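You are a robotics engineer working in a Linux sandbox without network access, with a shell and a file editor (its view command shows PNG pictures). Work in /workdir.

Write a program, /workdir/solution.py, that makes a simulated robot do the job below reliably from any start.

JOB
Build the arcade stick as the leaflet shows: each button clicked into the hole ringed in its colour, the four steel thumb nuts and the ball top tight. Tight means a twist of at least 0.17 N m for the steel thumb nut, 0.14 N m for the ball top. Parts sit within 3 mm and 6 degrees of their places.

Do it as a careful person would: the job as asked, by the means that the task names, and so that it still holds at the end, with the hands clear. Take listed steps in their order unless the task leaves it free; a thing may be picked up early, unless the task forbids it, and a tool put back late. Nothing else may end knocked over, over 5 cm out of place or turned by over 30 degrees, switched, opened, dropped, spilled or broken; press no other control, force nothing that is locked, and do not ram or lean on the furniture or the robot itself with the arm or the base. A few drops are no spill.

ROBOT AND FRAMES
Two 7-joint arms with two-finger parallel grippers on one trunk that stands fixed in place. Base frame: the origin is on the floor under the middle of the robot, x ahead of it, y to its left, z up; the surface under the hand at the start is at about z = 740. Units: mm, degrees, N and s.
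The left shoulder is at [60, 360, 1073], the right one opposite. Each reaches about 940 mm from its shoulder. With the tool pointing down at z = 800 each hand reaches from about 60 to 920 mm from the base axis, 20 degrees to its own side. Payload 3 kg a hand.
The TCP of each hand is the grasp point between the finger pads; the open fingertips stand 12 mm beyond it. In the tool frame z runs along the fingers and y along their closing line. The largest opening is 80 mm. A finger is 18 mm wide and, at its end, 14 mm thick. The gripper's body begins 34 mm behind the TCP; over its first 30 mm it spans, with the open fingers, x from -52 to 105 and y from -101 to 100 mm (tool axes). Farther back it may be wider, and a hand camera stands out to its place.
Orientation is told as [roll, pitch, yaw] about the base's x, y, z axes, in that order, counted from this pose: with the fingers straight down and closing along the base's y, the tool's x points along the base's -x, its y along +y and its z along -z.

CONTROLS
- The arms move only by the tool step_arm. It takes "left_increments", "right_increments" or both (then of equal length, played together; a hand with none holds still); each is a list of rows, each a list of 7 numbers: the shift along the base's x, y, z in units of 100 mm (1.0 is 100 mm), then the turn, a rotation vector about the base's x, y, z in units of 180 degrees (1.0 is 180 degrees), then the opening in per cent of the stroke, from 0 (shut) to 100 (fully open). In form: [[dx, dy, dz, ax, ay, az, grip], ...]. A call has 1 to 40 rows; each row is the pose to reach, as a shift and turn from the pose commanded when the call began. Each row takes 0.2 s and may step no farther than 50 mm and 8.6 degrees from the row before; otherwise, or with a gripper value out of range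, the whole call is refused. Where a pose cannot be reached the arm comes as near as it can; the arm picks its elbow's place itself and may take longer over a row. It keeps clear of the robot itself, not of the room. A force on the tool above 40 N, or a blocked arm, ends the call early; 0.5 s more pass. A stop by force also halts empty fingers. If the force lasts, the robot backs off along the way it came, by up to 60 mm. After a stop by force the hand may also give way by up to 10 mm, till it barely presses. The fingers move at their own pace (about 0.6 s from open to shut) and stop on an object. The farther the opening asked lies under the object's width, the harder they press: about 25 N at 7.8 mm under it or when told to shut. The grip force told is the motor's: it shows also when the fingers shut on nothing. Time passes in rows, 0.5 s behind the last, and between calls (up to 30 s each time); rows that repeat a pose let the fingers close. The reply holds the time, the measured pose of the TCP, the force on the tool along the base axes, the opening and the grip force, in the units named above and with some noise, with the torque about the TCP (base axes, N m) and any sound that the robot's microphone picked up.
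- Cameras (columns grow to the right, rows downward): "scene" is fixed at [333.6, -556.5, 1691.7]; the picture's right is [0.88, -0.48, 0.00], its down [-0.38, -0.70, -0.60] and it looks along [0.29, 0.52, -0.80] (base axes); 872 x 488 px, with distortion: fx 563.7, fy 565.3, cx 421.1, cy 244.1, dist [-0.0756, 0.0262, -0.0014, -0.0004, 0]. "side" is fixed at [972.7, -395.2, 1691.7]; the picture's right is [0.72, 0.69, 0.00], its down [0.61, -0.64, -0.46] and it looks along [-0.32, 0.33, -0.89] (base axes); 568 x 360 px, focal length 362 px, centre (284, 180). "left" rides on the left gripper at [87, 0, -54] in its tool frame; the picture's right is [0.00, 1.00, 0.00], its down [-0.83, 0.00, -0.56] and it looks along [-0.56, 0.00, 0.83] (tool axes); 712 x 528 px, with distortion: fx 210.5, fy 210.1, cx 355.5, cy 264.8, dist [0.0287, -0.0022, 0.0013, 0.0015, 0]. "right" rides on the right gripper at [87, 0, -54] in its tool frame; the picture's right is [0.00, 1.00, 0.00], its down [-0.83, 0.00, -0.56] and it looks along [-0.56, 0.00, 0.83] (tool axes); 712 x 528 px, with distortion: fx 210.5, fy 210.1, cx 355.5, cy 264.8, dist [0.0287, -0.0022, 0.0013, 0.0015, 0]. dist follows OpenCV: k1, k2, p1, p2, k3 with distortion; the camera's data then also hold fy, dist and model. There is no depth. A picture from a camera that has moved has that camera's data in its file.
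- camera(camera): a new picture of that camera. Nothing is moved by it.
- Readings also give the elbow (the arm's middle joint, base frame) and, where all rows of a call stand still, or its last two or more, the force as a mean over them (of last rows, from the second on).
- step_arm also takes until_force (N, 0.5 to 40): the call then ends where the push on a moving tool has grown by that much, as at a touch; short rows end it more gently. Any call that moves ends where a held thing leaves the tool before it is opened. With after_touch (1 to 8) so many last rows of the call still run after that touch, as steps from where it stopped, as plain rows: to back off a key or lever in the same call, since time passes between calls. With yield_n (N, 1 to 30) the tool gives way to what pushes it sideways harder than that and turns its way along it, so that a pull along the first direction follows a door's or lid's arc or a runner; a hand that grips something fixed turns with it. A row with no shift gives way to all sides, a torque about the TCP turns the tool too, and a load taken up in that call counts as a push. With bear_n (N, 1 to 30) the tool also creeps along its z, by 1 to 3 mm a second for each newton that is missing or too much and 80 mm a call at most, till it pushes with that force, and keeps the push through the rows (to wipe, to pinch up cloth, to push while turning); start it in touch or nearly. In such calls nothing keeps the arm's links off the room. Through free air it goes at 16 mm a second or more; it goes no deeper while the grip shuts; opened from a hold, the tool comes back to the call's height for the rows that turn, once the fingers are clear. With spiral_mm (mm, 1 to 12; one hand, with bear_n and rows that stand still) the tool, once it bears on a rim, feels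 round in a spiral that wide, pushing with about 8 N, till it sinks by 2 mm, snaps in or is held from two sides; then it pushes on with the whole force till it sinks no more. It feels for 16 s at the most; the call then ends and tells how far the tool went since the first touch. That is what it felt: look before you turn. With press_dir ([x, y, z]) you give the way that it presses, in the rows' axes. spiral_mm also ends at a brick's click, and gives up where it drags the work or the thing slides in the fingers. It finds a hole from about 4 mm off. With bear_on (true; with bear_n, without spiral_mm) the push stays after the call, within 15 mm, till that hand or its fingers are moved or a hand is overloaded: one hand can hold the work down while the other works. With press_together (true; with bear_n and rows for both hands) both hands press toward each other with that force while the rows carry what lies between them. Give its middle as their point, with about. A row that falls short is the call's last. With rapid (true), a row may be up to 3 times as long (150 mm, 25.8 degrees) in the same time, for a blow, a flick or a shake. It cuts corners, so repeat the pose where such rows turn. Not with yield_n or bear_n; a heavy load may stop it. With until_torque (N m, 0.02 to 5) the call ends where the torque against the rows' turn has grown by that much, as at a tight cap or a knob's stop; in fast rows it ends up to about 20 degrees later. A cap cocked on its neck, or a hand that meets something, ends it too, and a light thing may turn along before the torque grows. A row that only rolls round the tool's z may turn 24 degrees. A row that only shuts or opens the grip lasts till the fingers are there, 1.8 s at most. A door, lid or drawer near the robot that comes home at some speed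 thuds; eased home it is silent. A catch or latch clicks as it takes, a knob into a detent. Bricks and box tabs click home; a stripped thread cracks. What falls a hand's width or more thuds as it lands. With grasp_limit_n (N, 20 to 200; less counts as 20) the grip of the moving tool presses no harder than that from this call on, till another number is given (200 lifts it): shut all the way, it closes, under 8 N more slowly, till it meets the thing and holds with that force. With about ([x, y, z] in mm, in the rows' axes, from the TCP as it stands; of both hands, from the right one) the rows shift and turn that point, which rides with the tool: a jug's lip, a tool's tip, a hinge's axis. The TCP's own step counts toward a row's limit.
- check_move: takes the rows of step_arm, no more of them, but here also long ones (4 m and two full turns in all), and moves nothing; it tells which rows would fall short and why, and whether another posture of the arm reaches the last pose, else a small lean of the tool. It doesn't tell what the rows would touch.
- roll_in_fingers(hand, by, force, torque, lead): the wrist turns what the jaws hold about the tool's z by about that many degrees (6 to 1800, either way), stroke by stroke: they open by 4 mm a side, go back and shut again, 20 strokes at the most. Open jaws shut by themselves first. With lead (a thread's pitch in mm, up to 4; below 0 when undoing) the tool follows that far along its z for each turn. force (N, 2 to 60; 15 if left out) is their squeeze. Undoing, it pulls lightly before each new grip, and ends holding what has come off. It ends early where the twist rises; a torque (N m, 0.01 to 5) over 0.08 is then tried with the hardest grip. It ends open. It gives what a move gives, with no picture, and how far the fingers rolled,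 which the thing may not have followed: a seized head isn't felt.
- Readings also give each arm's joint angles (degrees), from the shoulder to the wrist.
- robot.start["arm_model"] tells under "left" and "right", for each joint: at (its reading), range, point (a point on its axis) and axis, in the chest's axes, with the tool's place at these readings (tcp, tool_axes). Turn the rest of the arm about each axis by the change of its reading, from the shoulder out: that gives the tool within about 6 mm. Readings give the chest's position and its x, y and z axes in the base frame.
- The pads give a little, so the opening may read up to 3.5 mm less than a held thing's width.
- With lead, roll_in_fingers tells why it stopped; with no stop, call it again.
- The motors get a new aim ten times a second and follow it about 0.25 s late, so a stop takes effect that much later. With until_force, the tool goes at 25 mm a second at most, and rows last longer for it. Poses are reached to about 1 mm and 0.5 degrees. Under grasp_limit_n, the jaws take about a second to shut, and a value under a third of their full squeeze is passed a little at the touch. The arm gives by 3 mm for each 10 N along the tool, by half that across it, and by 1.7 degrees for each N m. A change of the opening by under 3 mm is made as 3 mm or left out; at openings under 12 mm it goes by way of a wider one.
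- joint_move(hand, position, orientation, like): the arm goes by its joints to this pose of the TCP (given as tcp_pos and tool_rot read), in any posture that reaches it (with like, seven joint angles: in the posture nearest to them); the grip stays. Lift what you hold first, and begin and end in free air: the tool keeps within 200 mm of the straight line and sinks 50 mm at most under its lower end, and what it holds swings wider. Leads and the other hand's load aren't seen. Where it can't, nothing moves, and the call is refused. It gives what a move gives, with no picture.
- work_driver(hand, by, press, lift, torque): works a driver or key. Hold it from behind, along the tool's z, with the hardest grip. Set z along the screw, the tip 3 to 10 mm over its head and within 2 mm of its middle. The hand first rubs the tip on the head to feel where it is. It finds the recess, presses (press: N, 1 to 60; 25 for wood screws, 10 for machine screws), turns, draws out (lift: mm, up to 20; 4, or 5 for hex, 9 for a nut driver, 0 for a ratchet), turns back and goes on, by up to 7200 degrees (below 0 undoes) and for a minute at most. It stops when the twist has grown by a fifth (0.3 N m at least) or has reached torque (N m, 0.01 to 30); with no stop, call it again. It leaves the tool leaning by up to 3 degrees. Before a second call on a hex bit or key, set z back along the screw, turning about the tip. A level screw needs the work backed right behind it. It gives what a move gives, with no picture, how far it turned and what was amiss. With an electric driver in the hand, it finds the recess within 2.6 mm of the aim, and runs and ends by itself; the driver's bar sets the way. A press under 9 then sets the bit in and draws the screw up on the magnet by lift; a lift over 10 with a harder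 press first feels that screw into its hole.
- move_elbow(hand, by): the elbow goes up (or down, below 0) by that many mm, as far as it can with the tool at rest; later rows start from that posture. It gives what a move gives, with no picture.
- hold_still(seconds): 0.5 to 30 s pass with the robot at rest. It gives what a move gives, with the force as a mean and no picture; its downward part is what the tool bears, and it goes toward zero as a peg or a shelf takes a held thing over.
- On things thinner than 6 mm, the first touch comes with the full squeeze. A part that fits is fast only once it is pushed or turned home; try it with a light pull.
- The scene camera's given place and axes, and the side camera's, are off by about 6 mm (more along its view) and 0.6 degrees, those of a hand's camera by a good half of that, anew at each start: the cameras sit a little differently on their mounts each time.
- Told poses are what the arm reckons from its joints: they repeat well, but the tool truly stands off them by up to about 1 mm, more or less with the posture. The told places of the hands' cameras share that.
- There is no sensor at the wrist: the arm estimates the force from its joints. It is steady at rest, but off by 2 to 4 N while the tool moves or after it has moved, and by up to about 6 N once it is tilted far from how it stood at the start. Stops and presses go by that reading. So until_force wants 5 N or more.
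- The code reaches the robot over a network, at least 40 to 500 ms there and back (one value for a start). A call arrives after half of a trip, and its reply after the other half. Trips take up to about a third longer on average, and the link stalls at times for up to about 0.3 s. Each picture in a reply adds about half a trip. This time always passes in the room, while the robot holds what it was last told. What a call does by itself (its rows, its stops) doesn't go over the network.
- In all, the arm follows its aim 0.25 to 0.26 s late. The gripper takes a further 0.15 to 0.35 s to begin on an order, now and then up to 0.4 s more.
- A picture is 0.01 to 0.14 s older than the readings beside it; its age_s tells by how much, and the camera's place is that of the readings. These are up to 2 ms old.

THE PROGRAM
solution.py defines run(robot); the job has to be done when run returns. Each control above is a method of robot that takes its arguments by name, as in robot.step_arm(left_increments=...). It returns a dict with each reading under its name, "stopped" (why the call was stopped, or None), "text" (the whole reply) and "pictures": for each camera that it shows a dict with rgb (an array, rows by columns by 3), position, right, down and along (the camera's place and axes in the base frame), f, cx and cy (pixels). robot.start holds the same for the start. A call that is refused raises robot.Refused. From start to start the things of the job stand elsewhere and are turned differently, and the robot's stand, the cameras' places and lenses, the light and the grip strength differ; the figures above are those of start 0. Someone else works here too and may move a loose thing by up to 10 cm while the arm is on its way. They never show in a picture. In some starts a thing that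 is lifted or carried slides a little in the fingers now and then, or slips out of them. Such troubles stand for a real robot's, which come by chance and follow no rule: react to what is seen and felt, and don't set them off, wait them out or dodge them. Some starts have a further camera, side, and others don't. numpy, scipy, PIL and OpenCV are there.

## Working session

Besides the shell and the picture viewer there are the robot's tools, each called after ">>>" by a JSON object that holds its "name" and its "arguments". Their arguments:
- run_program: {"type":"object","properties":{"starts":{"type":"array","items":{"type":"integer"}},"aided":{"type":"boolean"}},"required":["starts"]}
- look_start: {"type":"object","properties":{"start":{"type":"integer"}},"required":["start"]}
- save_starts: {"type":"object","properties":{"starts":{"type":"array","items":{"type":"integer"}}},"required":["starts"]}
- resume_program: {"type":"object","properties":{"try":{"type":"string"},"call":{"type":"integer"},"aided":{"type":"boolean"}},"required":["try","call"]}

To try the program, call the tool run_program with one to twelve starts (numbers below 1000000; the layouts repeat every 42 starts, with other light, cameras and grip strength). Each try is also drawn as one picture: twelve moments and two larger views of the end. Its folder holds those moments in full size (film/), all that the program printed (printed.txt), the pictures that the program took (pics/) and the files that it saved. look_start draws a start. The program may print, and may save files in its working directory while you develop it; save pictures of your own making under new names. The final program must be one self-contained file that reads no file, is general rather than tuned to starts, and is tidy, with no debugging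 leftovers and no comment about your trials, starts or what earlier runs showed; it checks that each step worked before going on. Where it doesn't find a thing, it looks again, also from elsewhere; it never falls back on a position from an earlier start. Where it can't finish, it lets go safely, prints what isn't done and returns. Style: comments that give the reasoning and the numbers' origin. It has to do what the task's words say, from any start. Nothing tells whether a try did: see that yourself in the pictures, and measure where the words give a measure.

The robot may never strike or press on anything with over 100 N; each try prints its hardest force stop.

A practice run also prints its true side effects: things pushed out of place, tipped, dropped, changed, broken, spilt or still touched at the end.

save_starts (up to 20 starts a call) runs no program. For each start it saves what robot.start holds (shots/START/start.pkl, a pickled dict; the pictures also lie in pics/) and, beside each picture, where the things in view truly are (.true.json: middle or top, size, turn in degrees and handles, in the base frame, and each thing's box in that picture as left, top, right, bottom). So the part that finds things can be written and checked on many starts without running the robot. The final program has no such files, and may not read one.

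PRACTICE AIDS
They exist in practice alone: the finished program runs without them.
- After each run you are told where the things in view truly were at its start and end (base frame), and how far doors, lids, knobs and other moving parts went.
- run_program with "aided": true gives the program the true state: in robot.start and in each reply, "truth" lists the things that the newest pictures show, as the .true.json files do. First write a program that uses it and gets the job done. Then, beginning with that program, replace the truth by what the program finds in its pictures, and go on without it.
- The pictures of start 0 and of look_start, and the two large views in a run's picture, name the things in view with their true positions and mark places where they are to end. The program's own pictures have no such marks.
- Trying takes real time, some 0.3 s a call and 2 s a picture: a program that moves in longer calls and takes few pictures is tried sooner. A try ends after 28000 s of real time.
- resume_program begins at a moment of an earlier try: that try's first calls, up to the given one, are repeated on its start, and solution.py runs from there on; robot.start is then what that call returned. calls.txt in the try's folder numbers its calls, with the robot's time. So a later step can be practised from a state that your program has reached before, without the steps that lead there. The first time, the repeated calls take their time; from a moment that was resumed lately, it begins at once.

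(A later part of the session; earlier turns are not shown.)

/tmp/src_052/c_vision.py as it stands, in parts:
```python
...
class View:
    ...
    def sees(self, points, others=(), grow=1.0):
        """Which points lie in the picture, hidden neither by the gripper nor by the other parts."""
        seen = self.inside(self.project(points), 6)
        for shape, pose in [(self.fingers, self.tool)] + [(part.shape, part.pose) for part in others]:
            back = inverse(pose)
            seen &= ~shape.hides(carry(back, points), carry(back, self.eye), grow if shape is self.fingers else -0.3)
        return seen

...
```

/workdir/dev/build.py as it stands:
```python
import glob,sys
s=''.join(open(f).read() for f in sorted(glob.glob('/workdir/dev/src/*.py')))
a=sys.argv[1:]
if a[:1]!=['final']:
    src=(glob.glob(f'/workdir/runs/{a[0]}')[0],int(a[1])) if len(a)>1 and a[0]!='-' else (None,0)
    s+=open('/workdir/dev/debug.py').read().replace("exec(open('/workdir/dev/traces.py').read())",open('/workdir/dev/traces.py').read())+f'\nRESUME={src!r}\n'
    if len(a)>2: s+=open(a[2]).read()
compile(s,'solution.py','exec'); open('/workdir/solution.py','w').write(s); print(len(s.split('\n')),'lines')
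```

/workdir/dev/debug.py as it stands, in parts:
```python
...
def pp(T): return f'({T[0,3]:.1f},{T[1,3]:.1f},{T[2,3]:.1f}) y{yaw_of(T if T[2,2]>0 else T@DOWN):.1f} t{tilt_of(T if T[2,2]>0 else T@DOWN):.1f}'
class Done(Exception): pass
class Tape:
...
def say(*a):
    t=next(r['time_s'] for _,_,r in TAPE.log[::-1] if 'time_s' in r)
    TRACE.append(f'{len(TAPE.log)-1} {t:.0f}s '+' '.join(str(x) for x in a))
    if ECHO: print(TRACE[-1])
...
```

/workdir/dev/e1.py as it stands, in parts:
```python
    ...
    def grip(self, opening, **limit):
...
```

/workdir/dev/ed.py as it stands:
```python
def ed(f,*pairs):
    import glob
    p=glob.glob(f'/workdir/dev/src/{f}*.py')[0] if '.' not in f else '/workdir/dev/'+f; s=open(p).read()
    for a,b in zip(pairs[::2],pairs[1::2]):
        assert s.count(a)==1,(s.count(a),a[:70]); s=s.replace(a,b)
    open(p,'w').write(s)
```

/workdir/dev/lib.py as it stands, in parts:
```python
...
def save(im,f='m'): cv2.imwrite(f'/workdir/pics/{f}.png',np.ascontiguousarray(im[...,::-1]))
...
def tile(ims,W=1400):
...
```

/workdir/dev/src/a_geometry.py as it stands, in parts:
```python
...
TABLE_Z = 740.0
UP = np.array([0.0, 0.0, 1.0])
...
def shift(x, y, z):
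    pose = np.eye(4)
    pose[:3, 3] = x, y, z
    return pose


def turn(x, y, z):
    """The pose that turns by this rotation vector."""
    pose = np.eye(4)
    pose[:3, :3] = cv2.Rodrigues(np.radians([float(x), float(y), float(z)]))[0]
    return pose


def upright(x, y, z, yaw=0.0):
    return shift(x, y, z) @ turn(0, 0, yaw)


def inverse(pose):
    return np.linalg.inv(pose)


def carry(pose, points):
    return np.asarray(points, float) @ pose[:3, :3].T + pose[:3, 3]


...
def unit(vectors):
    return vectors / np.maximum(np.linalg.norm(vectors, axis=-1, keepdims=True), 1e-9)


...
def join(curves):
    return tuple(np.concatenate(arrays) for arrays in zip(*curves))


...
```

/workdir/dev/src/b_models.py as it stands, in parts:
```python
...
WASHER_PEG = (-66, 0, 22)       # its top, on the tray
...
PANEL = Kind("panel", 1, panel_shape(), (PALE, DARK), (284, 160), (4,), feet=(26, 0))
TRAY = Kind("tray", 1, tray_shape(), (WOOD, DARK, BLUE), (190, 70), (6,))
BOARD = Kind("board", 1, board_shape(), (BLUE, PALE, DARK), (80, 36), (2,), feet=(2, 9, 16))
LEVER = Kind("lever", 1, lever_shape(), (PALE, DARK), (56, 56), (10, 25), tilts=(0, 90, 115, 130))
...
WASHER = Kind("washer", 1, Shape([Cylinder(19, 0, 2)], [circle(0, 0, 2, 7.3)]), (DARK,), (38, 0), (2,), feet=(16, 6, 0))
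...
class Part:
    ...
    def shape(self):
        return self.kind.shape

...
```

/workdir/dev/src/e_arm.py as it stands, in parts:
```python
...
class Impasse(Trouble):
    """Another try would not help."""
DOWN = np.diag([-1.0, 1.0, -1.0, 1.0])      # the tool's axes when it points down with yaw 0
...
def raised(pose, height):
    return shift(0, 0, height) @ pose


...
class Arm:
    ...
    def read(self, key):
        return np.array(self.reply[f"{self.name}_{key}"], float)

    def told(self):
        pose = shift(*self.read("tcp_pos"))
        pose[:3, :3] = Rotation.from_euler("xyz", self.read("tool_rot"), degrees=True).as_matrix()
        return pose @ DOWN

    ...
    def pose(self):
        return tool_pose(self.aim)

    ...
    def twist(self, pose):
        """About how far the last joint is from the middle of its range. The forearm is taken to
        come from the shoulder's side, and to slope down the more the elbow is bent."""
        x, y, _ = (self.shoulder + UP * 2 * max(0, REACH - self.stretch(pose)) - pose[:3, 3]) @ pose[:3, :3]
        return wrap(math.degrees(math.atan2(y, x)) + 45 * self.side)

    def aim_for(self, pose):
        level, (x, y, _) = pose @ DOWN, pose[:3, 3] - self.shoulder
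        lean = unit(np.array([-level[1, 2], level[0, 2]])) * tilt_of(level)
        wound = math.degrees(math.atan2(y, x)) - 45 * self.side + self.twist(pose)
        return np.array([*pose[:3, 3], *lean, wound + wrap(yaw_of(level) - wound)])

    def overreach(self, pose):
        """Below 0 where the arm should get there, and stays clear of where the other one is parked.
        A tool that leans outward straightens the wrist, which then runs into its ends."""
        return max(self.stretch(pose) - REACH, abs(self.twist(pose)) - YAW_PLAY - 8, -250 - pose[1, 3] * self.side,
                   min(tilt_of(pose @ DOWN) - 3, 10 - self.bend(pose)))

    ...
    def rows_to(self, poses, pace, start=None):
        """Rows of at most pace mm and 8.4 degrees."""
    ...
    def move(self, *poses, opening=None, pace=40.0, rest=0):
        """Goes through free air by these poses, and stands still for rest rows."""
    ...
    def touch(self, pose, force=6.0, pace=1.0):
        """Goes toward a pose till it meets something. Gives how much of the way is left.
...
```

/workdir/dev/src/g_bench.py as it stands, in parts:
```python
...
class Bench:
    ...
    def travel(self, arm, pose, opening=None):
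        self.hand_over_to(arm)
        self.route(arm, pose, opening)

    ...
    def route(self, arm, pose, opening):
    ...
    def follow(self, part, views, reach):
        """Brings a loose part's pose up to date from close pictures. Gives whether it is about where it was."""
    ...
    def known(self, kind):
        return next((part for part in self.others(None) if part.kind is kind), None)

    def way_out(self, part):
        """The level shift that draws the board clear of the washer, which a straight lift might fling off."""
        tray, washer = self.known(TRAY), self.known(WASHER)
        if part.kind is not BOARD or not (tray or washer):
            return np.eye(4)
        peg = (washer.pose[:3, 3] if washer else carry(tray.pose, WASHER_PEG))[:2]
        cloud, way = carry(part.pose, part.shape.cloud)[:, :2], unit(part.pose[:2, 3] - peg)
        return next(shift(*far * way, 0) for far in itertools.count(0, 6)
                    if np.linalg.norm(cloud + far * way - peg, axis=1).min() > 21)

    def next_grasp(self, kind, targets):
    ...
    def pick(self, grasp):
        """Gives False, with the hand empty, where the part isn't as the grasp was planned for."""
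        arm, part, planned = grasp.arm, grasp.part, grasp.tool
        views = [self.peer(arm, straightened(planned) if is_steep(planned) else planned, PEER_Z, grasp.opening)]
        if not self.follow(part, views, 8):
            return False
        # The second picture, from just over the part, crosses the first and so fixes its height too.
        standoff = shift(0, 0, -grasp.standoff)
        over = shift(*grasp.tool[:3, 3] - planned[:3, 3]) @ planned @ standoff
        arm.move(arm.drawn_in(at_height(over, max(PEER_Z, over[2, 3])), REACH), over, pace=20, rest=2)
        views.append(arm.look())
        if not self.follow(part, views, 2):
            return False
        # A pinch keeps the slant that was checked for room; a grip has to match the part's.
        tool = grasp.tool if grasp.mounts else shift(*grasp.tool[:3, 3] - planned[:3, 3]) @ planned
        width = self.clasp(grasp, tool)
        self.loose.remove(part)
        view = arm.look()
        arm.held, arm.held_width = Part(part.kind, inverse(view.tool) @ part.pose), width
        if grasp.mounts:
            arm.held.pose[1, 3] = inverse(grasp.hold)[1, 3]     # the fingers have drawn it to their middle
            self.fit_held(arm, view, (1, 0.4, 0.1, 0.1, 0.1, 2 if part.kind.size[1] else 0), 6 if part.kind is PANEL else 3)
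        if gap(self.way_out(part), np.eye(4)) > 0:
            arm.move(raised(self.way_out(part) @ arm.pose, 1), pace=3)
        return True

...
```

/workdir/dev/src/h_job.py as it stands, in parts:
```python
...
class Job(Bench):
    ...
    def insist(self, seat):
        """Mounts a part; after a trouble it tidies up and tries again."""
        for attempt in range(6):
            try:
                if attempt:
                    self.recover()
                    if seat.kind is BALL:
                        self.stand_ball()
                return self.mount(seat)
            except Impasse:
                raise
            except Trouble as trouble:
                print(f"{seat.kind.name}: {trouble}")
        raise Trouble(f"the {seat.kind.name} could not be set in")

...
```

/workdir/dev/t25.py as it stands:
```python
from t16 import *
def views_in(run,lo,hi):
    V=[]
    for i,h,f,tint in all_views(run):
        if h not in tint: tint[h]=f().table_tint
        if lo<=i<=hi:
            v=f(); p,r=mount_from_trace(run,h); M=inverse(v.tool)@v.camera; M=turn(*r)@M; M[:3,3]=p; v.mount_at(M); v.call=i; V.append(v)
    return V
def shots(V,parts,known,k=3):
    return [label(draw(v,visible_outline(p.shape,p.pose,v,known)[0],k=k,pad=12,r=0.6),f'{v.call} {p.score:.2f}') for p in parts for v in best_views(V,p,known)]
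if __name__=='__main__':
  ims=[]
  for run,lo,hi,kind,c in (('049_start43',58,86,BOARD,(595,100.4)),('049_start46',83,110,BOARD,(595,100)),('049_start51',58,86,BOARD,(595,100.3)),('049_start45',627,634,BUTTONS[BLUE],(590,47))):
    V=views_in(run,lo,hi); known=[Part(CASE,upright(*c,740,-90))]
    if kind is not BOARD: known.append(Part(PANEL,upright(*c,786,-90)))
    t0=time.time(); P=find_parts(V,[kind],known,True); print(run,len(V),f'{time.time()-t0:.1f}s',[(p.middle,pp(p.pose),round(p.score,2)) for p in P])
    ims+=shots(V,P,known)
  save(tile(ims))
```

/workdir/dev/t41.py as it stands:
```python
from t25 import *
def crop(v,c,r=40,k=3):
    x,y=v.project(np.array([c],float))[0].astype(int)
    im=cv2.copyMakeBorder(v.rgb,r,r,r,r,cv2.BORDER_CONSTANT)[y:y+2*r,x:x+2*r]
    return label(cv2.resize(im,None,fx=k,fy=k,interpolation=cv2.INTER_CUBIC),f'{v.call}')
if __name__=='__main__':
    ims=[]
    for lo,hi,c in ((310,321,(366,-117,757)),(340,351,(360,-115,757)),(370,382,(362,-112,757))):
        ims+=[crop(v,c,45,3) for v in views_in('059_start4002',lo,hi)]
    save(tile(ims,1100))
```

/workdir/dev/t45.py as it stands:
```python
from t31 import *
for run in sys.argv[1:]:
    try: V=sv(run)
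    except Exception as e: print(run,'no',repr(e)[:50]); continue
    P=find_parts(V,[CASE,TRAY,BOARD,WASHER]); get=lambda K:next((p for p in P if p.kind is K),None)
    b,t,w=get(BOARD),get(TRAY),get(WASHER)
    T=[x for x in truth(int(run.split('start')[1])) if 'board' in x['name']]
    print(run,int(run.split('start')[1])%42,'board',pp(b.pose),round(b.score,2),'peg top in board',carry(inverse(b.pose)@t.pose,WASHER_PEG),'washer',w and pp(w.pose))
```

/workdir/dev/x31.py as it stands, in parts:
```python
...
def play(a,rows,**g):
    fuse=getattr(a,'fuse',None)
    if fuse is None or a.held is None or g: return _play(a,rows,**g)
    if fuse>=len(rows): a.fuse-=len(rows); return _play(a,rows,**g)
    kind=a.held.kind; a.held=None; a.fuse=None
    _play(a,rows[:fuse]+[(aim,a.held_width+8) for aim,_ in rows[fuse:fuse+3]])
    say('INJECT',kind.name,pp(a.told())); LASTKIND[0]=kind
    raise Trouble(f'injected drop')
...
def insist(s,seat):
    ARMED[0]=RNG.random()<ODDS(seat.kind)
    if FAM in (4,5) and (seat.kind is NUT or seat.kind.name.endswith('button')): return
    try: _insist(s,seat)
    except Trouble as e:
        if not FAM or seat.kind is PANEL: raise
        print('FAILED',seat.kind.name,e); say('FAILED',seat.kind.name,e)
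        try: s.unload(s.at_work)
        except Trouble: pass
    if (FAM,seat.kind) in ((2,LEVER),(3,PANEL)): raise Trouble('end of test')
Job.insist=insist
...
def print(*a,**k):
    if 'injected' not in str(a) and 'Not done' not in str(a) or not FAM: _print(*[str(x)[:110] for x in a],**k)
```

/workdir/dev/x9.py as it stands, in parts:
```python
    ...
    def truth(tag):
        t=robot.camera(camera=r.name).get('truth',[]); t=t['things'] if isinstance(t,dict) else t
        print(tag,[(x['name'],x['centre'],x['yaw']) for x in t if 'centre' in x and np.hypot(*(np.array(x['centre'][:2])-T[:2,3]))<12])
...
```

```bash
cd /workdir/dev; timeout 550 python3 t45.py 034_start20 034_start41 034_start18 034_start13 049_start46 057_start2034 059_start5005 059_start5011 2>&1 | cut -c1-200; cat ../runs/059_start5005/printed.txt ../runs/059_start5011/printed.txt; grep -v "follow\|touch\|locate" ../runs/059_start5011/trace.txt | cut -c1-200 | head -50
```

```text
034_start20 20 board (784.7,-243.2,744.8) yaw 174.1 tilt 11.9 0.96 peg top in board [ -8.98 -41.64   8.38] washer (796.8,-207.5,759.6) yaw 87.9 tilt 20.3
034_start41 41 board (718.5,-135.3,746.6) yaw -90.5 tilt 0.4 0.87 peg top in board [-13.62  29.66  15.16] washer (748.8,-122.1,757.1) yaw -0.0 tilt 2.9
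034_start18 18 board (800.7,-43.4,745.1) yaw 145.1 tilt 6.7 0.96 peg top in board [ 18.39 -38.92  11.88] washer (810.3,-0.6,757.8) yaw 92.6 tilt 15.0
034_start13 13 board (739.1,-127.6,757.6) yaw -69.4 tilt 3.8 0.78 peg top in board [-39.27  15.74   7.  ] washer (740.9,-85.6,757.1) yaw -0.0 tilt 3.6
049_start46 4 board (747.0,-71.8,749.9) yaw -158.2 tilt 21.1 0.89 peg top in board [ -6.58 -25.41   3.48] washer (745.1,-50.3,758.6) yaw -7.0 tilt 17.3
057_start2034 18 board (801.1,-46.2,743.8) yaw 144.8 tilt 7.0 0.95 peg top in board [ 18.38 -39.5   11.33] washer (810.6,-3.9,757.9) yaw 0.0 tilt 21.0
059_start5005 7 board (744.1,-264.7,755.4) yaw -88.1 tilt 1.2 0.69 peg top in board [-34.82  -9.99   7.37] washer (733.9,-229.5,756.1) yaw -90.7 tilt 1.7
059_start5011 13 board (739.9,-129.4,758.8) yaw -69.5 tilt 3.7 0.78 peg top in board [-39.82  15.93   5.7 ] washer (742.0,-87.8,757.1) yaw 93.5 tilt 6.8
board: the fingers met something on their way down to the board
board: the fingers met something on their way down to the board
board: the board has slipped out of the fingers
board: the board has slipped out of the fingers
board: the board has slipped out of the fingers
FAILED board no loose board is to be seen
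panel: the panel does not go in
panel: the panel does not go in
panel: the panel has shifted in the fingers
panel: the left arm was stopped on its way: stopped in row 1 (left hand): the force on the tool passed its lim
Stopped: the left hand is caught.
calls 686 real 1513 cpu 937
board: the board has slipped out of the fingers
e 292, in vstack
    return _nx.concatenate(arrs, 0, dtype=dtype, casting=casting)
           ~~~~~~~~~~~~~~~^
calls 69 real 164 cpu 77
44 78s take_stock panel 542,315 0.81; board 740,-129 0.73; ball t 634,-256 0.99; sleeve 707,104 0.83; thumb  611,-200 0.78; yellow 579,-150 0.77; blue b 440,-16 0.77; red bu 451,-94 0.76; yellow 463,-
44 78s survey case (595.2,50.2,740.2) y-90.0 t0.1 mounts [ 84.23   1.66 -53.72][ 0.01 -0.15  0.24] [ 87.34  -1.21 -52.99][-0.08 -0.43 -0.4 ]
47 115s best_grasp board mounting=True right cost 2.7 w6.3 at (726.4,-127.6,773.7) y110.3 t4.6 to (577.8,10.2,769.1) y90.0 t0.1
55 130s fit_held [  4.14 -12.65  14.93] [  -0.54   -0.33 -179.78] 0.84 w6.1 f37.5
56 134s pick ok
58 139s STOP step_arm stopped in row 15 (right hand): the held thing left the tool; the commanded pose is now the measured one
58 139s mount TROUBLE the board has slipped out of the fingers
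68 161s Traceback (most recent call last):
  File "solution.py", line 2144, in run
    try: _run(TAPE)
         ~~~~^^^^^^
  File "solution.py", line 2055, in run
    job.build()
    ~~~~~~~~~^^
  File "solution.py", line 2025, in build
    self.insist(Seat(BOARD, (45, -5, 14), 6, yaws=(0,)))
    ~~~~~~~~~~~^^^^^^^^^^^^^^^^^^^^^^^^^^^^^^^^^^^^^^^^^
  File "solution.py", line 2191, in insist
    try: _insist(s,seat)
         ~~~~~~~^^^^^^^^
  File "solution.py", line 2013, in insist
    self.recover()
    ~~~~~~~~~~~~^^
  File "solution.py", line 2184, in recover
    _rec(s); k=LASTKIND[0]
    ~~~~^^^
  File "solution.py", line 2107, in g
    try: r=f(*a,**k)
           ~^^^^^^^^
  File "solution.py", line 2006, in recover
    self.seek(arm, *place)
    ~~~~~~~~~^^^^^^^^^^^^^
  File "solution.py", line 1574, in seek
    self.take_stock([self.look_from(arm, min(x, self.turning_x), y, 140, yaw * arm.side) for yaw in (60, -45, -150)])
    ~~~~~~~~~~~~~~~^^^^^^^^^^^^^^^^^^^^^^^^^^^^^^^^^^^^^^^^^^^^^^^^^^^^^^^^^^^^^^^^^^^^^^^^^^^^^^^^^^^^^^^^^^^^^^^^^^
  File "solution.py", line 2107, in g
    try: r=f(*a,**k)
           ~^^^^^^^^
  File "solution.py", line 1565, in take_stock
    for part in find_parts(views, kinds, self.others(None), self.upset, self.ghosts, least):
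                ~~~~~~~~~~^^^^^^^^^^^^^^^^^^^^^^^^^^^^^^^^^^^^^^^^^^^^^^^^^^^^^^^^^^^^^^^^^
  File "solution.py", line 891, in find_parts
    findings += find_fallen(kind, plan, parts, screens)
                ~~~~~~~~~~~^^^^^^^^^^^^^^^^^^^^^^^^^^^^
  File "solution.py", line 873, in find_fallen
    slanted = findings(turned_about(left[0], plan.views, known, screens), 1.2)
                       ~~~~~~~~~~~~^^^^^^^^^^^^^^^^^^^^^^^^^^^^^^^^^^^^^
  File "solution.py", line 835, in turned_about
    fits.append(fit(kind.shape, pose, views, (6, 6, 6, 15, 15, 15), kind.size[0] / 4, screens))
                ~~~^^^^^^^^^^^^^^^^^^^^^^^^^^^^^^^^^^^^^^^^^^^^^^^^^^^^^^^^^^^^^^^^^^^^^^^^^^^
```

```bash
cd /workdir/dev; cat > t46.py <<'EOF'
from t41 import *
ims=[]
for run,c,lo,hi in (('059_start5005',(734,-230,757),20,75),('059_start5011',(742,-88,757),30,69),('056_start53',None,20,50)):
    V=views_in(run,lo,hi)
    if c is None:
        t=[x for x in truth(53) if 'washer' in x['name']][0]; c=t['centre']; print(t)
    V=[v for v in V if v.sees(np.array([c],float))[0]]
    V.sort(key=lambda v:np.linalg.norm(v.eye-c))
    for v in V[:4]:
        d=np.linalg.norm(v.eye-c); r=int(210*42/d); ims.append(cv2.resize(crop(v,c,r,4),(370,370)))
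save((255*(tile(ims,1500)/255.)**0.7).astype(np.uint8))
EOF
python3 t46.py
```

```text
{'name': 'dust washer', 'centre': [745.0, -111.0, 757.0], 'size': [38.0, 38.0, 2.0], 'yaw': -90.0, 'tilt': 0, 'foot_top_z': [756.0, 758.0], 'box': [253, 146, 266, 154]}
```

View /workdir/pics/m.png

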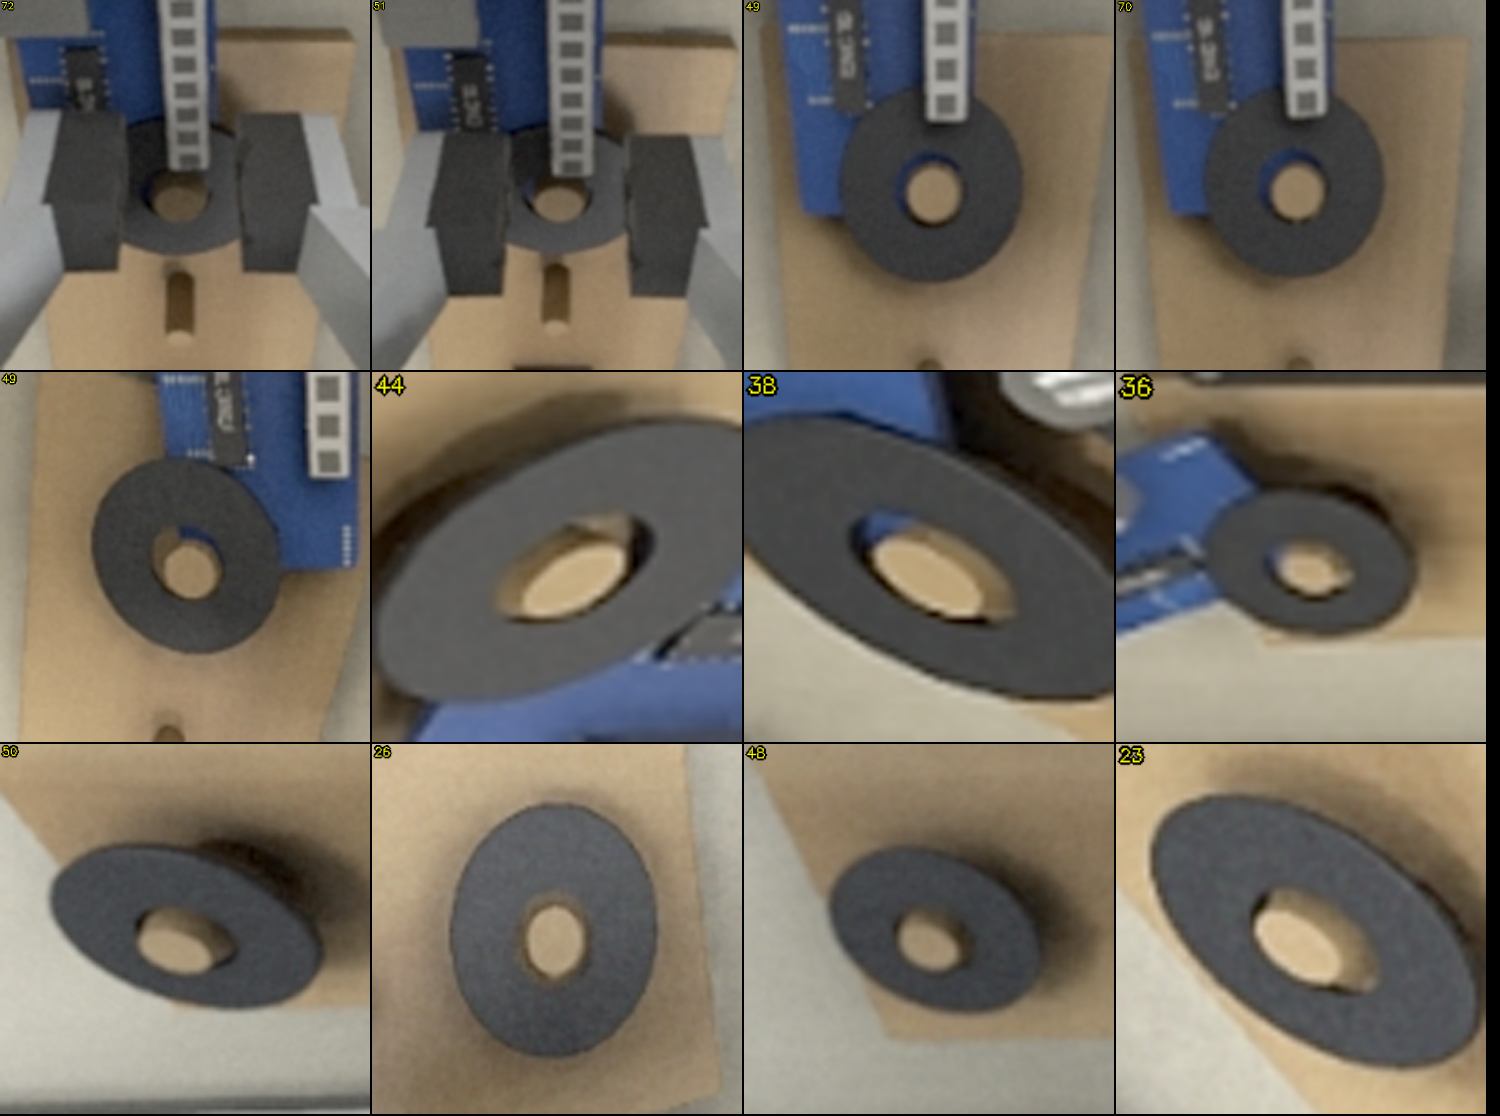

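```bash
cd /workdir/dev; cat > x42.py <<'EOF'

def TR(r):
    t=r.get('truth') or []; t=t['things'] if isinstance(t,dict) else t
    return ' '.join(f"{x['name'][:3]}{[round(c) for c in x['centre']]}t{x['tilt']}y{x['yaw']:.0f}" for x in t if 'centre' in x and any(w in x['name'] for w in ('board','washer','tray','rest')))
def rep(arm,tag):
    r=arm.robot.camera(camera=arm.name); print(tag,pp(arm.told()),arm.read('contact_force'),arm.read('moment'),arm.read('grip_width'),TR(r))
def exp(s,*a):
  try:
    tray=s.known(TRAY); arm,other=s.arms; B=upright(744.1,-264.7,755.4,-88.1)
    press=B@upright(37,0,1.7+12,180)@DOWN
    print(arm.overreach(press),arm.twist(press))
    if abs(arm.twist(press))>140: press=press@turn(0,0,180)
    s.travel(arm,raised(press,20),0)
    tool=tray.pose@upright(66.5,0,19.5,180)@turn(0,-8,0)@DOWN
    s.route(other,raised(tray.pose@shift(60,0,0)@inverse(tray.pose)@tool,100),36)
    other.move(raised(tool,30),pace=20); other.touch(tool,pace=2); other.grip(0)
    rep(arm,'begin')
    for d in (3,6,9,12,15,18,21,24):
        why=arm.play([(a,0) for a in arm.rows_to([raised(press,-d)],1)+[arm.aim_for(raised(press,-d))]*2]); rep(arm,f'down{d} {bool(why)}')
        if why: break
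    arm.move(raised(press,25),pace=2); rep(arm,'up')
  except Trouble as e: print(e); rep(arm,'end')
  raise Done('exp')
Job.insist=exp
EOF
python3 build.py '059_start5005' 44 x42.py
```

```text
2191 lines
```

>>> {"name": "resume_program", "arguments": {"try": "059_start5005", "call": 44, "aided": true}}

```text
start 5005: the program ran to its end; ended at 142 s after 26 calls; force stops 1, the hardest at 40 N; side effects: as rest is still touched; picture: runs/068_start5005/film.png
truly, at the start (base frame, mm): lever unit middle [751.0, 30.0, 780.0], turned -176.0 degrees; encoder board middle [744.0, -266.0, 762.0], turned -88.0 degrees; shaft sleeve middle [776.0, -420.0, 757.0], turned 64.0 degrees; dust washer middle [734.0, -231.0, 758.0], turned -90.0 degrees; control panel middle [625.0, 170.0, 768.0], turned 0.0 degrees; steel thumb nut middle [539.0, -391.0, 746.0], turned 18.0 degrees; steel thumb nut middle [551.0, -264.0, 746.0], turned 164.0 degrees; steel thumb nut middle [800.0, -376.0, 746.0], turned 65.0 degrees; steel thumb nut middle [878.0, -429.0, 746.0], turned 42.0 degrees; red arcade button middle [586.0, -317.0, 755.0], turned -41.0 degrees; yellow arcade button middle [567.0, -505.0, 755.0], turned -57.0 degrees; blue arcade button middle [434.0, -373.0, 755.0], turned 139.0 degrees; white arcade button middle [362.0, -443.0, 755.0], turned 13.0 degrees; blue arcade button middle [382.0, -143.0, 755.0], turned 16.0 degrees; white arcade button middle [803.0, -493.0, 755.0], turned 84.0 degrees; red arcade button middle [452.0, -203.0, 755.0], turned -11.0 degrees
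truly, at the end (base frame, mm): lever unit middle [751.0, 30.0, 780.0], turned -176.0 degrees; encoder board middle [745.0, -267.0, 764.0], turned -87.0 degrees; shaft sleeve middle [776.0, -420.0, 757.0], turned 64.0 degrees; dust washer middle [735.0, -232.0, 759.0], turned -89.0 degrees; control panel middle [625.0, 170.0, 768.0], turned 0.0 degrees; steel thumb nut middle [539.0, -391.0, 746.0], turned 18.0 degrees; steel thumb nut middle [551.0, -264.0, 746.0], turned 164.0 degrees; steel thumb nut middle [800.0, -376.0, 746.0], turned 65.0 degrees; steel thumb nut middle [878.0, -429.0, 746.0], turned 42.0 degrees; red arcade button middle [586.0, -317.0, 755.0], turned -41.0 degrees; yellow arcade button middle [567.0, -505.0, 755.0], turned -57.0 degrees; blue arcade button middle [434.0, -373.0, 755.0], turned 139.0 degrees; white arcade button middle [362.0, -443.0, 755.0], turned 13.0 degrees; blue arcade button middle [382.0, -143.0, 755.0], turned 16.0 degrees; white arcade button middle [803.0, -493.0, 755.0], turned 84.0 degrees; red arcade button middle [452.0, -203.0, 755.0], turned -11.0 degrees
-29.73653836733377 42.027628491181076
begin (745.5,-301.6,788.4) y91.7 t0.1 [ 1.1 -0.1  0.7] [-0.09 -0.01  0.  ] 0.0 enc[744, -266, 763]t2y-88 dus[733, -231, 758]t1y-90
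down3 False (746.2,-301.4,769.8) y91.7 t0.4 [-0.6 -1.2  6.4] [-0.08 -0.04  0.13] 0.0 enc[744, -266, 762]t1y-88 dus[733, -231, 758]t1y-89
down6 False (746.4,-301.5,769.5) y91.8 t0.4 [-1.  -0.1  9.5] [-0.03 -0.02  0.12] 0.0 enc[744, -266, 762]t0y-88 dus[734, -231, 758]t1y-89
down9 False (747.9,-301.3,774.0) y91.8 t0.7 [-4.5 -0.1 24.3] [-0.11  0.09  0.01] 0.0 enc[745, -266, 764]t3y-87 dus[734, -231, 759]t2y-89
down12 False (748.6,-301.2,774.0) y91.8 t0.8 [-3.3 -0.2 29.1] [-0.18  0.22 -0.13] 0.0 enc[745, -266, 763]t2y-87 dus[734, -231, 759]t1y-88
down15 False (748.0,-301.1,773.1) y91.8 t0.7 [-3.7 -0.1 16.7] [-0.08  0.24 -0.08] 0.0 enc[747, -266, 764]t3y-86 dus[735, -231, 759]t2y-88
down18 False (748.3,-301.2,772.9) y91.9 t0.7 [-4.7 -2.1 21.9] [-0.06  0.3   0.01] 0.0 enc[747, -266, 764]t3y-86 dus[736, -231, 759]t2y-88
down21 False (748.5,-301.2,772.7) y91.9 t0.8 [-8.9 -2.5 28.3] [-0.06  0.34  0.01] 0.0 enc[747, -266, 764]t2y-86 dus[736, -231, 759]t1y-88
down24 True (749.9,-301.6,770.1) y91.9 t0.7 [ 0.9 -0.5 -0.7] [0.01 0.09 0.03] 0.0 enc[747, -266, 763]t0y-86 dus[736, -232, 759]t1y-88
up (745.0,-301.7,795.1) y91.9 t0.1 [ 1.1  0.6 -0.4] [-0.04 -0.03 -0.02] 0.0 enc[745, -267, 764]t2y-87 dus[735, -232, 759]t1y-89
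calls 71 real 56 cpu 25
```

```bash
cd /workdir/runs; for r in 025_start13 034_start13 060_start5011 061_start5011 062_start5011 063_start5011 064_start5011 065_start5011; do echo == $r; cut -c1-230 $r/printed.txt | head -14; done; cat ../dev/x40.py
```

```text
== 025_start13
== 034_start13
Not done: the board does not go in
calls 153 real 176 cpu 25
== 060_start5011
start (726.1,-128.6,773.3) y110.3 t4.0 [ 1.4 -0.3 -0.5] 6.1 encode[739, -128, 764]t4 dust w[741, -86, 758]t4
up0 (725.7,-129.0,783.7) y110.3 t4.2 [ 1.3 -0.2 -1.5] 6.1 encode[738, -129, 774]t4 dust w[740, -87, 768]t4
up1 (725.7,-128.3,793.6) y110.3 t4.2 [ 2.   0.9 -0.8] 6.1 encode[739, -128, 784]t4 dust w[740, -86, 778]t4
up2 (725.9,-128.6,803.8) y110.3 t4.2 [ 2.3  1.6 -2.2] 6.1 encode[739, -129, 795]t4 dust w[740, -86, 789]t4
up3 (725.5,-128.9,813.9) y110.3 t4.2 [ 1.9  1.2 -2.1] 6.1 encode[738, -129, 804]t4 dust w[740, -87, 798]t4
calls 65 real 29 cpu 19
== 061_start5011
start (726.1,-128.6,773.3) y110.3 t4.0 [ 1.4 -0.3 -0.5] 6.1 encode[739, -128, 764]t4 dust w[741, -86, 758]t4
(736.3,-20.4,739.6) y93.9 t0.0
23.3
held (731.6,45.4,759.7) y-86.1 t8.0 [0.1 0.5 0.3] 23.3 encode[739, -128, 765]t4 dust w[766, -69, 748]t0
out0 None (725.5,-131.2,774.5) y110.5 t3.7 [ 1.6  6.9 -1. ] 6.1 encode[738, -131, 766]t4 dust w[765, -72, 748]t0
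out1 None (724.6,-134.3,774.2) y110.8 t3.5 [ 1.3 11.8 -0.6] 6.1 encode[737, -134, 765]t4 dust w[764, -75, 748]t0
out2 None (723.1,-137.7,774.3) y111.0 t3.4 [ 1.1 16.4 -0.4] 6.1 encode[736, -137, 766]t5 dust w[763, -77, 748]t0
out3 None (724.2,-147.9,774.9) y110.6 t3.7 [ 2.  10.  -1.8] 6.6 encode[735, -143, 765]t5 dust w[764, -77, 748]t0
out4 None (724.3,-153.4,775.1) y110.6 t3.7 [ 1.7 12.1 -2. ] 6.1 encode[735, -148, 765]t5 dust w[768, -79, 747]t0
board: the board has slipped out of the fingers
board: the fingers met something on their way down to the board
board: the fingers met something on their way down to the board
start (377.7,78.6,756.2) y-0.7 t0.1 [ 1.6 -1.4 -0.1] 43.2 encode[363, 79, 747]t0 dust w[785, -83, 745]t10
(736.3,-20.4,739.6) y93.9 t0.0
== 062_start5011
23.3
held (731.9,45.9,759.7) y-86.1 t8.1 [-0.7 -0.4  0. ] 23.3 enc[739, -128, 765]t4 dus[741, -83, 759]t4
up0 (726.0,-128.0,776.8) y110.3 t4.0 [ 1.4  1.3 -1.6] 6.1 enc[739, -128, 768]t5 dus[740, -83, 761]t5
up1 (725.7,-128.2,781.4) y110.2 t4.4 [ 1.6  1.3 -3.2] 6.1 enc[738, -128, 772]t5 dus[740, -83, 765]t6
up2 (725.7,-128.0,784.7) y110.3 t4.6 [ 1.3  1.8 -3.9] 6.1 enc[739, -128, 776]t6 dus[740, -83, 768]t7
up3 (725.7,-127.7,788.2) y110.3 t4.6 [ 1.   2.4 -3.8] 6.1 enc[739, -128, 779]t7 dus[740, -83, 770]t8
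up4 (725.5,-127.9,793.1) y110.4 t4.6 [ 1.4  3.4 -3.8] 6.1 enc[738, -128, 784]t9 dus[740, -84, 774]t9
calls 71 real 47 cpu 22
== 063_start5011
10.497676215636906
held (733.8,25.7,760.5) y-85.7 t11.9 [ 1.3 -0.8  1.7] 0.0 enc[738, -128, 765]t5 dus[739, -82, 758]t4
out0 (726.4,-137.5,773.7) y110.3 t3.8 [0.7 1.5 0.3] 6.1 enc[739, -137, 765]t5 dus[739, -92, 758]t4
out1 (726.4,-142.8,773.9) y110.6 t3.7 [0.2 5.8 0.3] 6.1 enc[739, -142, 765]t5 dus[739, -96, 758]t4
out2 (725.9,-147.2,773.8) y110.9 t3.5 [ 0.  12.8  0.3] 6.1 enc[739, -147, 765]t5 dus[738, -101, 758]t4
out3 (726.0,-152.3,773.9) y111.3 t3.4 [-0.1 20.6  0.1] 6.1 enc[739, -152, 765]t4 dus[738, -105, 759]t4
out4 (725.0,-157.0,773.8) y111.6 t3.3 [-1.1 27.5  0.6] 6.1 enc[738, -156, 765]t4 dus[736, -109, 759]t4
up4 (724.7,-158.2,796.0) y111.6 t3.5 [ 0.1 27.8 -6.6] 6.1 enc[737, -156, 787]t11 dus[736, -109, 775]t10
calls 73 real 41 cpu 21
== 064_start5011
23.3
held (731.6,45.4,760.1) y-86.1 t8.3 [ 1.2 -0.5  1.6] [-0.11  0.2   0.01] 23.3 enc[739, -128, 765]t4 dus[764, -61, 748]t0
sw0 (742.1,-131.3,775.4) y129.4 t4.2 [ 2.9  1.3 -0.9] [ 0.05  0.07 -0.7 ] 8.0 enc[754, -128, 767]t4 dus[769, -61, 749]t1
sw1 (711.5,-122.5,775.3) y91.2 t4.6 [-3.4 -6.5 -0.3] [-0.08  0.11  0.7 ] 11.1 enc[724, -123, 766]t4 dus[755, -60, 749]t1
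sw2 (741.5,-131.1,778.3) y129.2 t4.2 [ 4.4  3.6 -1.1] [-0.03  0.14 -0.83] 9.0 enc[754, -129, 770]t5 dus[772, -61, 751]t2
sw3 (711.7,-122.5,778.6) y91.3 t4.3 [-3.6 -3.7 -0.2] [-0.13  0.18  0.58] 10.4 enc[724, -125, 770]t5 dus[757, -61, 751]t2
sw4 (741.2,-130.6,781.5) y129.2 t4.3 [ 2.9  2.8 -0.7] [-0.26  0.05 -0.62] 9.4 enc[755, -129, 773]t6 dus[773, -62, 753]t3
sw5 (711.8,-122.2,782.5) y91.3 t4.3 [-3.4 -4.6 -0.4] [-0.02  0.27  0.73] 10.0 enc[725, -125, 773]t6 dus[759, -59, 753]t2
sw6 (741.5,-131.0,784.5) y129.1 t4.1 [ 3.1  1.9 -0.2] [ 0.12  0.06 -0.68] 9.4 enc[755, -131, 774]t6 dus[774, -59, 754]t3
sw7 (711.8,-122.5,785.0) y91.6 t4.5 [-2.5 -2.8 -1.4] [-0.07  0.32  0.61] 9.2 enc[725, -127, 772]t7 dus[759, -55, 752]t2
the board has slipped out of the fingers
end (712.1,-119.3,801.0) y91.3 t4.0 [ 1.6  0.1 -0.8] [-0.06  0.28  0.02] 0.0 enc[724, -147, 758]t18 dus[770, -37, 756]t5
calls 79 real 50 cpu 19
== 065_start5011
23.3
held (731.8,45.6,759.7) y-85.9 t8.2 [0.6 0.1 1.4] [-0.14  0.   -0.03] 23.3 enc[739, -128, 765]t4 dus[739, -83, 758]t4
pry8 (725.7,-129.7,771.2) y110.5 t3.2 [0.6 1.9 2.6] [-0.6   0.2   0.01] 6.1 enc[739, -129, 763]t2 dus[739, -83, 758]t3
pry16 (726.3,-131.5,770.8) y110.4 t11.0 [-1.5  2.  13.8] [-0.77  0.44  0.27] 6.1 enc[739, -129, 762]t1 dus[740, -83, 758]t3
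the right arm was stopped on its way: stopped in row 7 (right hand): the force on the tool passed its limit at 50 N (the readings are from after the stop); the commanded pose is now the measured one
end (728.1,-132.0,773.2) y110.9 t16.0 [0.2 1.3 4.6] [-0.21  0.46  0.14] 6.3 enc[741, -128, 763]t3 dus[740, -83, 758]t3
calls 67 real 35 cpu 19

def TR(r):
    t=r.get('truth') or []; t=t['things'] if isinstance(t,dict) else t
    return ' '.join(f"{x['name'][:3]}{[round(c) for c in x['centre']]}t{x['tilt']}" for x in t if 'centre' in x and any(w in x['name'] for w in ('board','washer','tray','rest')))
def rep(arm,tag):
    r=arm.robot.camera(camera=arm.name); print(tag,pp(arm.told()),arm.read('contact_force'),arm.read('moment'),arm.read('grip_width'),TR(r))
def exp(s,arm,*a):
  try:
    tray=s.known(TRAY); other=next(x for x in s.arms if x is not arm)
    tool=tray.pose@upright(66.5,0,19.5,180)@turn(0,-8,0)@DOWN
    s.route(other,raised(tray.pose@shift(60,0,0)@inverse(tray.pose)@tool,100),36)
    other.move(raised(tool,30),pace=20); other.touch(tool,pace=2); print(other.grip(0)); rep(other,'held')
    first=arm.pose; peg=carry(tray.pose,WASHER_PEG); way=unit((arm.told()@arm.held.pose)[:2,3]-peg[:2]); rim=shift(*peg[:2]+9*way,756); axis=np.array([-way[1],way[0],0])
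    for k,a in enumerate((8,16,22)):
        arm.move(raised(rim@turn(*a*axis)@inverse(rim)@first,-1.5*k),pace=1,rest=2); rep(arm,f'pry{a}')
    arm.move(shift(*15*way,0)@arm.pose,pace=1.5,rest=2); rep(arm,'out')
    arm.move(raised(arm.pose,25),pace=4,rest=3); rep(arm,f'up')
  except Trouble as e: print(e); rep(arm,'end')
  raise Done('exp')
Bench.fit_held=exp
```

```bash
cd /workdir/dev; cat > /tmp/e4.py <<'EOF'
from ed import ed
ed('g','''    def way_out(self, part):
        """The level shift that draws the board clear of the washer, which a straight lift might fling off."""
        tray, washer = self.known(TRAY), self.known(WASHER)
        if part.kind is not BOARD or not (tray or washer):
            return np.eye(4)
        peg = (washer.pose[:3, 3] if washer else carry(tray.pose, WASHER_PEG))[:2]
        cloud, way = carry(part.pose, part.shape.cloud)[:, :2], unit(part.pose[:2, 3] - peg)
        return next(shift(*far * way, 0) for far in itertools.count(0, 6)
                    if np.linalg.norm(cloud + far * way - peg, axis=1).min() > 21)
''','''    def peg(self):
        """The top of the washer's peg. The washer on it shows its place better than the tray does."""
        tray, washer = self.known(TRAY), self.known(WASHER)
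        if washer and washer.pose[2, 3] > TABLE_Z + 12:
            return washer.pose[:3, 3] + 6 * UP
        return carry(tray.pose, WASHER_PEG) if tray else np.zeros(3)

    def way_out(self, part):
        """The level shift that draws the board clear of the washer, which a straight lift might fling off."""
        if part.kind is not BOARD:
            return np.eye(4)
        cloud, way = (carry(part.pose, part.shape.cloud) - self.peg())[:, :2], unit((part.pose[:3, 3] - self.peg())[:2])
        return next(shift(*far * way, 0) for far in itertools.count(0, 6) if np.linalg.norm(cloud + far * way, axis=1).min() > 21)

    def is_wedged(self, part):
        """Whether the peg stands in the board's outline; beside a board that only touches it, its axis is 5 mm off."""
        top = carry(inverse(part.pose), self.peg())
        return part.kind is BOARD and np.all(np.abs(top[:2]) < (42, 20)) and 3 < top[2] < 11
''',
'''        if not self.follow(part, views, 2):
            return False
''','''        if not self.follow(part, views, 2):
            return False
        if self.is_wedged(part):
            raise Impasse("the board is wedged on the washer's peg, and would take the whole tray along")
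''')
ed('h','''            except Trouble as trouble:
                print(f"{seat.kind.name}: {trouble}")''','''            except (Trouble, ValueError) as trouble:    # a fit to next to no edges has no solution
                print(f"{seat.kind.name}: {trouble}")''',
'''    except Trouble as trouble:
        print(f"Stopped: {trouble}.")''','''    except Exception as trouble:    # whatever it was, the hand still has to let go
        print(f"Stopped: {trouble}.")''')
ed('x31.py',"if (FAM,seat.kind) in ((2,LEVER),(3,PANEL))","if (FAM,seat.kind) in ((2,LEVER),(3,PANEL),(6,BOARD))")
ed('debug.py','class Done(Exception): pass','class Done(BaseException): pass')
EOF
PYTHONPATH=. python3 /tmp/e4.py; cat >> traces.py <<'EOF'
def _loud(name):
    f=getattr(Job,name)
    def g(*a,**k):
        try: return f(*a,**k)
        except Trouble: raise
        except Exception: say('CRASH',traceback.format_exc()); print('CRASH in',name); raise
    setattr(Job,name,g)
for _n in ('mount','recover','stand_ball','survey','read_rings'): _loud(_n)
EOF
python3 build.py - 0 x31.py; python3 -c "print([(s,s%42) for s in range(6000,6042) if s%42 in (4,7,13,20,41,18)])"
```

```text
2235 lines
[(6005, 41), (6010, 4), (6013, 7), (6019, 13), (6024, 18), (6026, 20)]
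```

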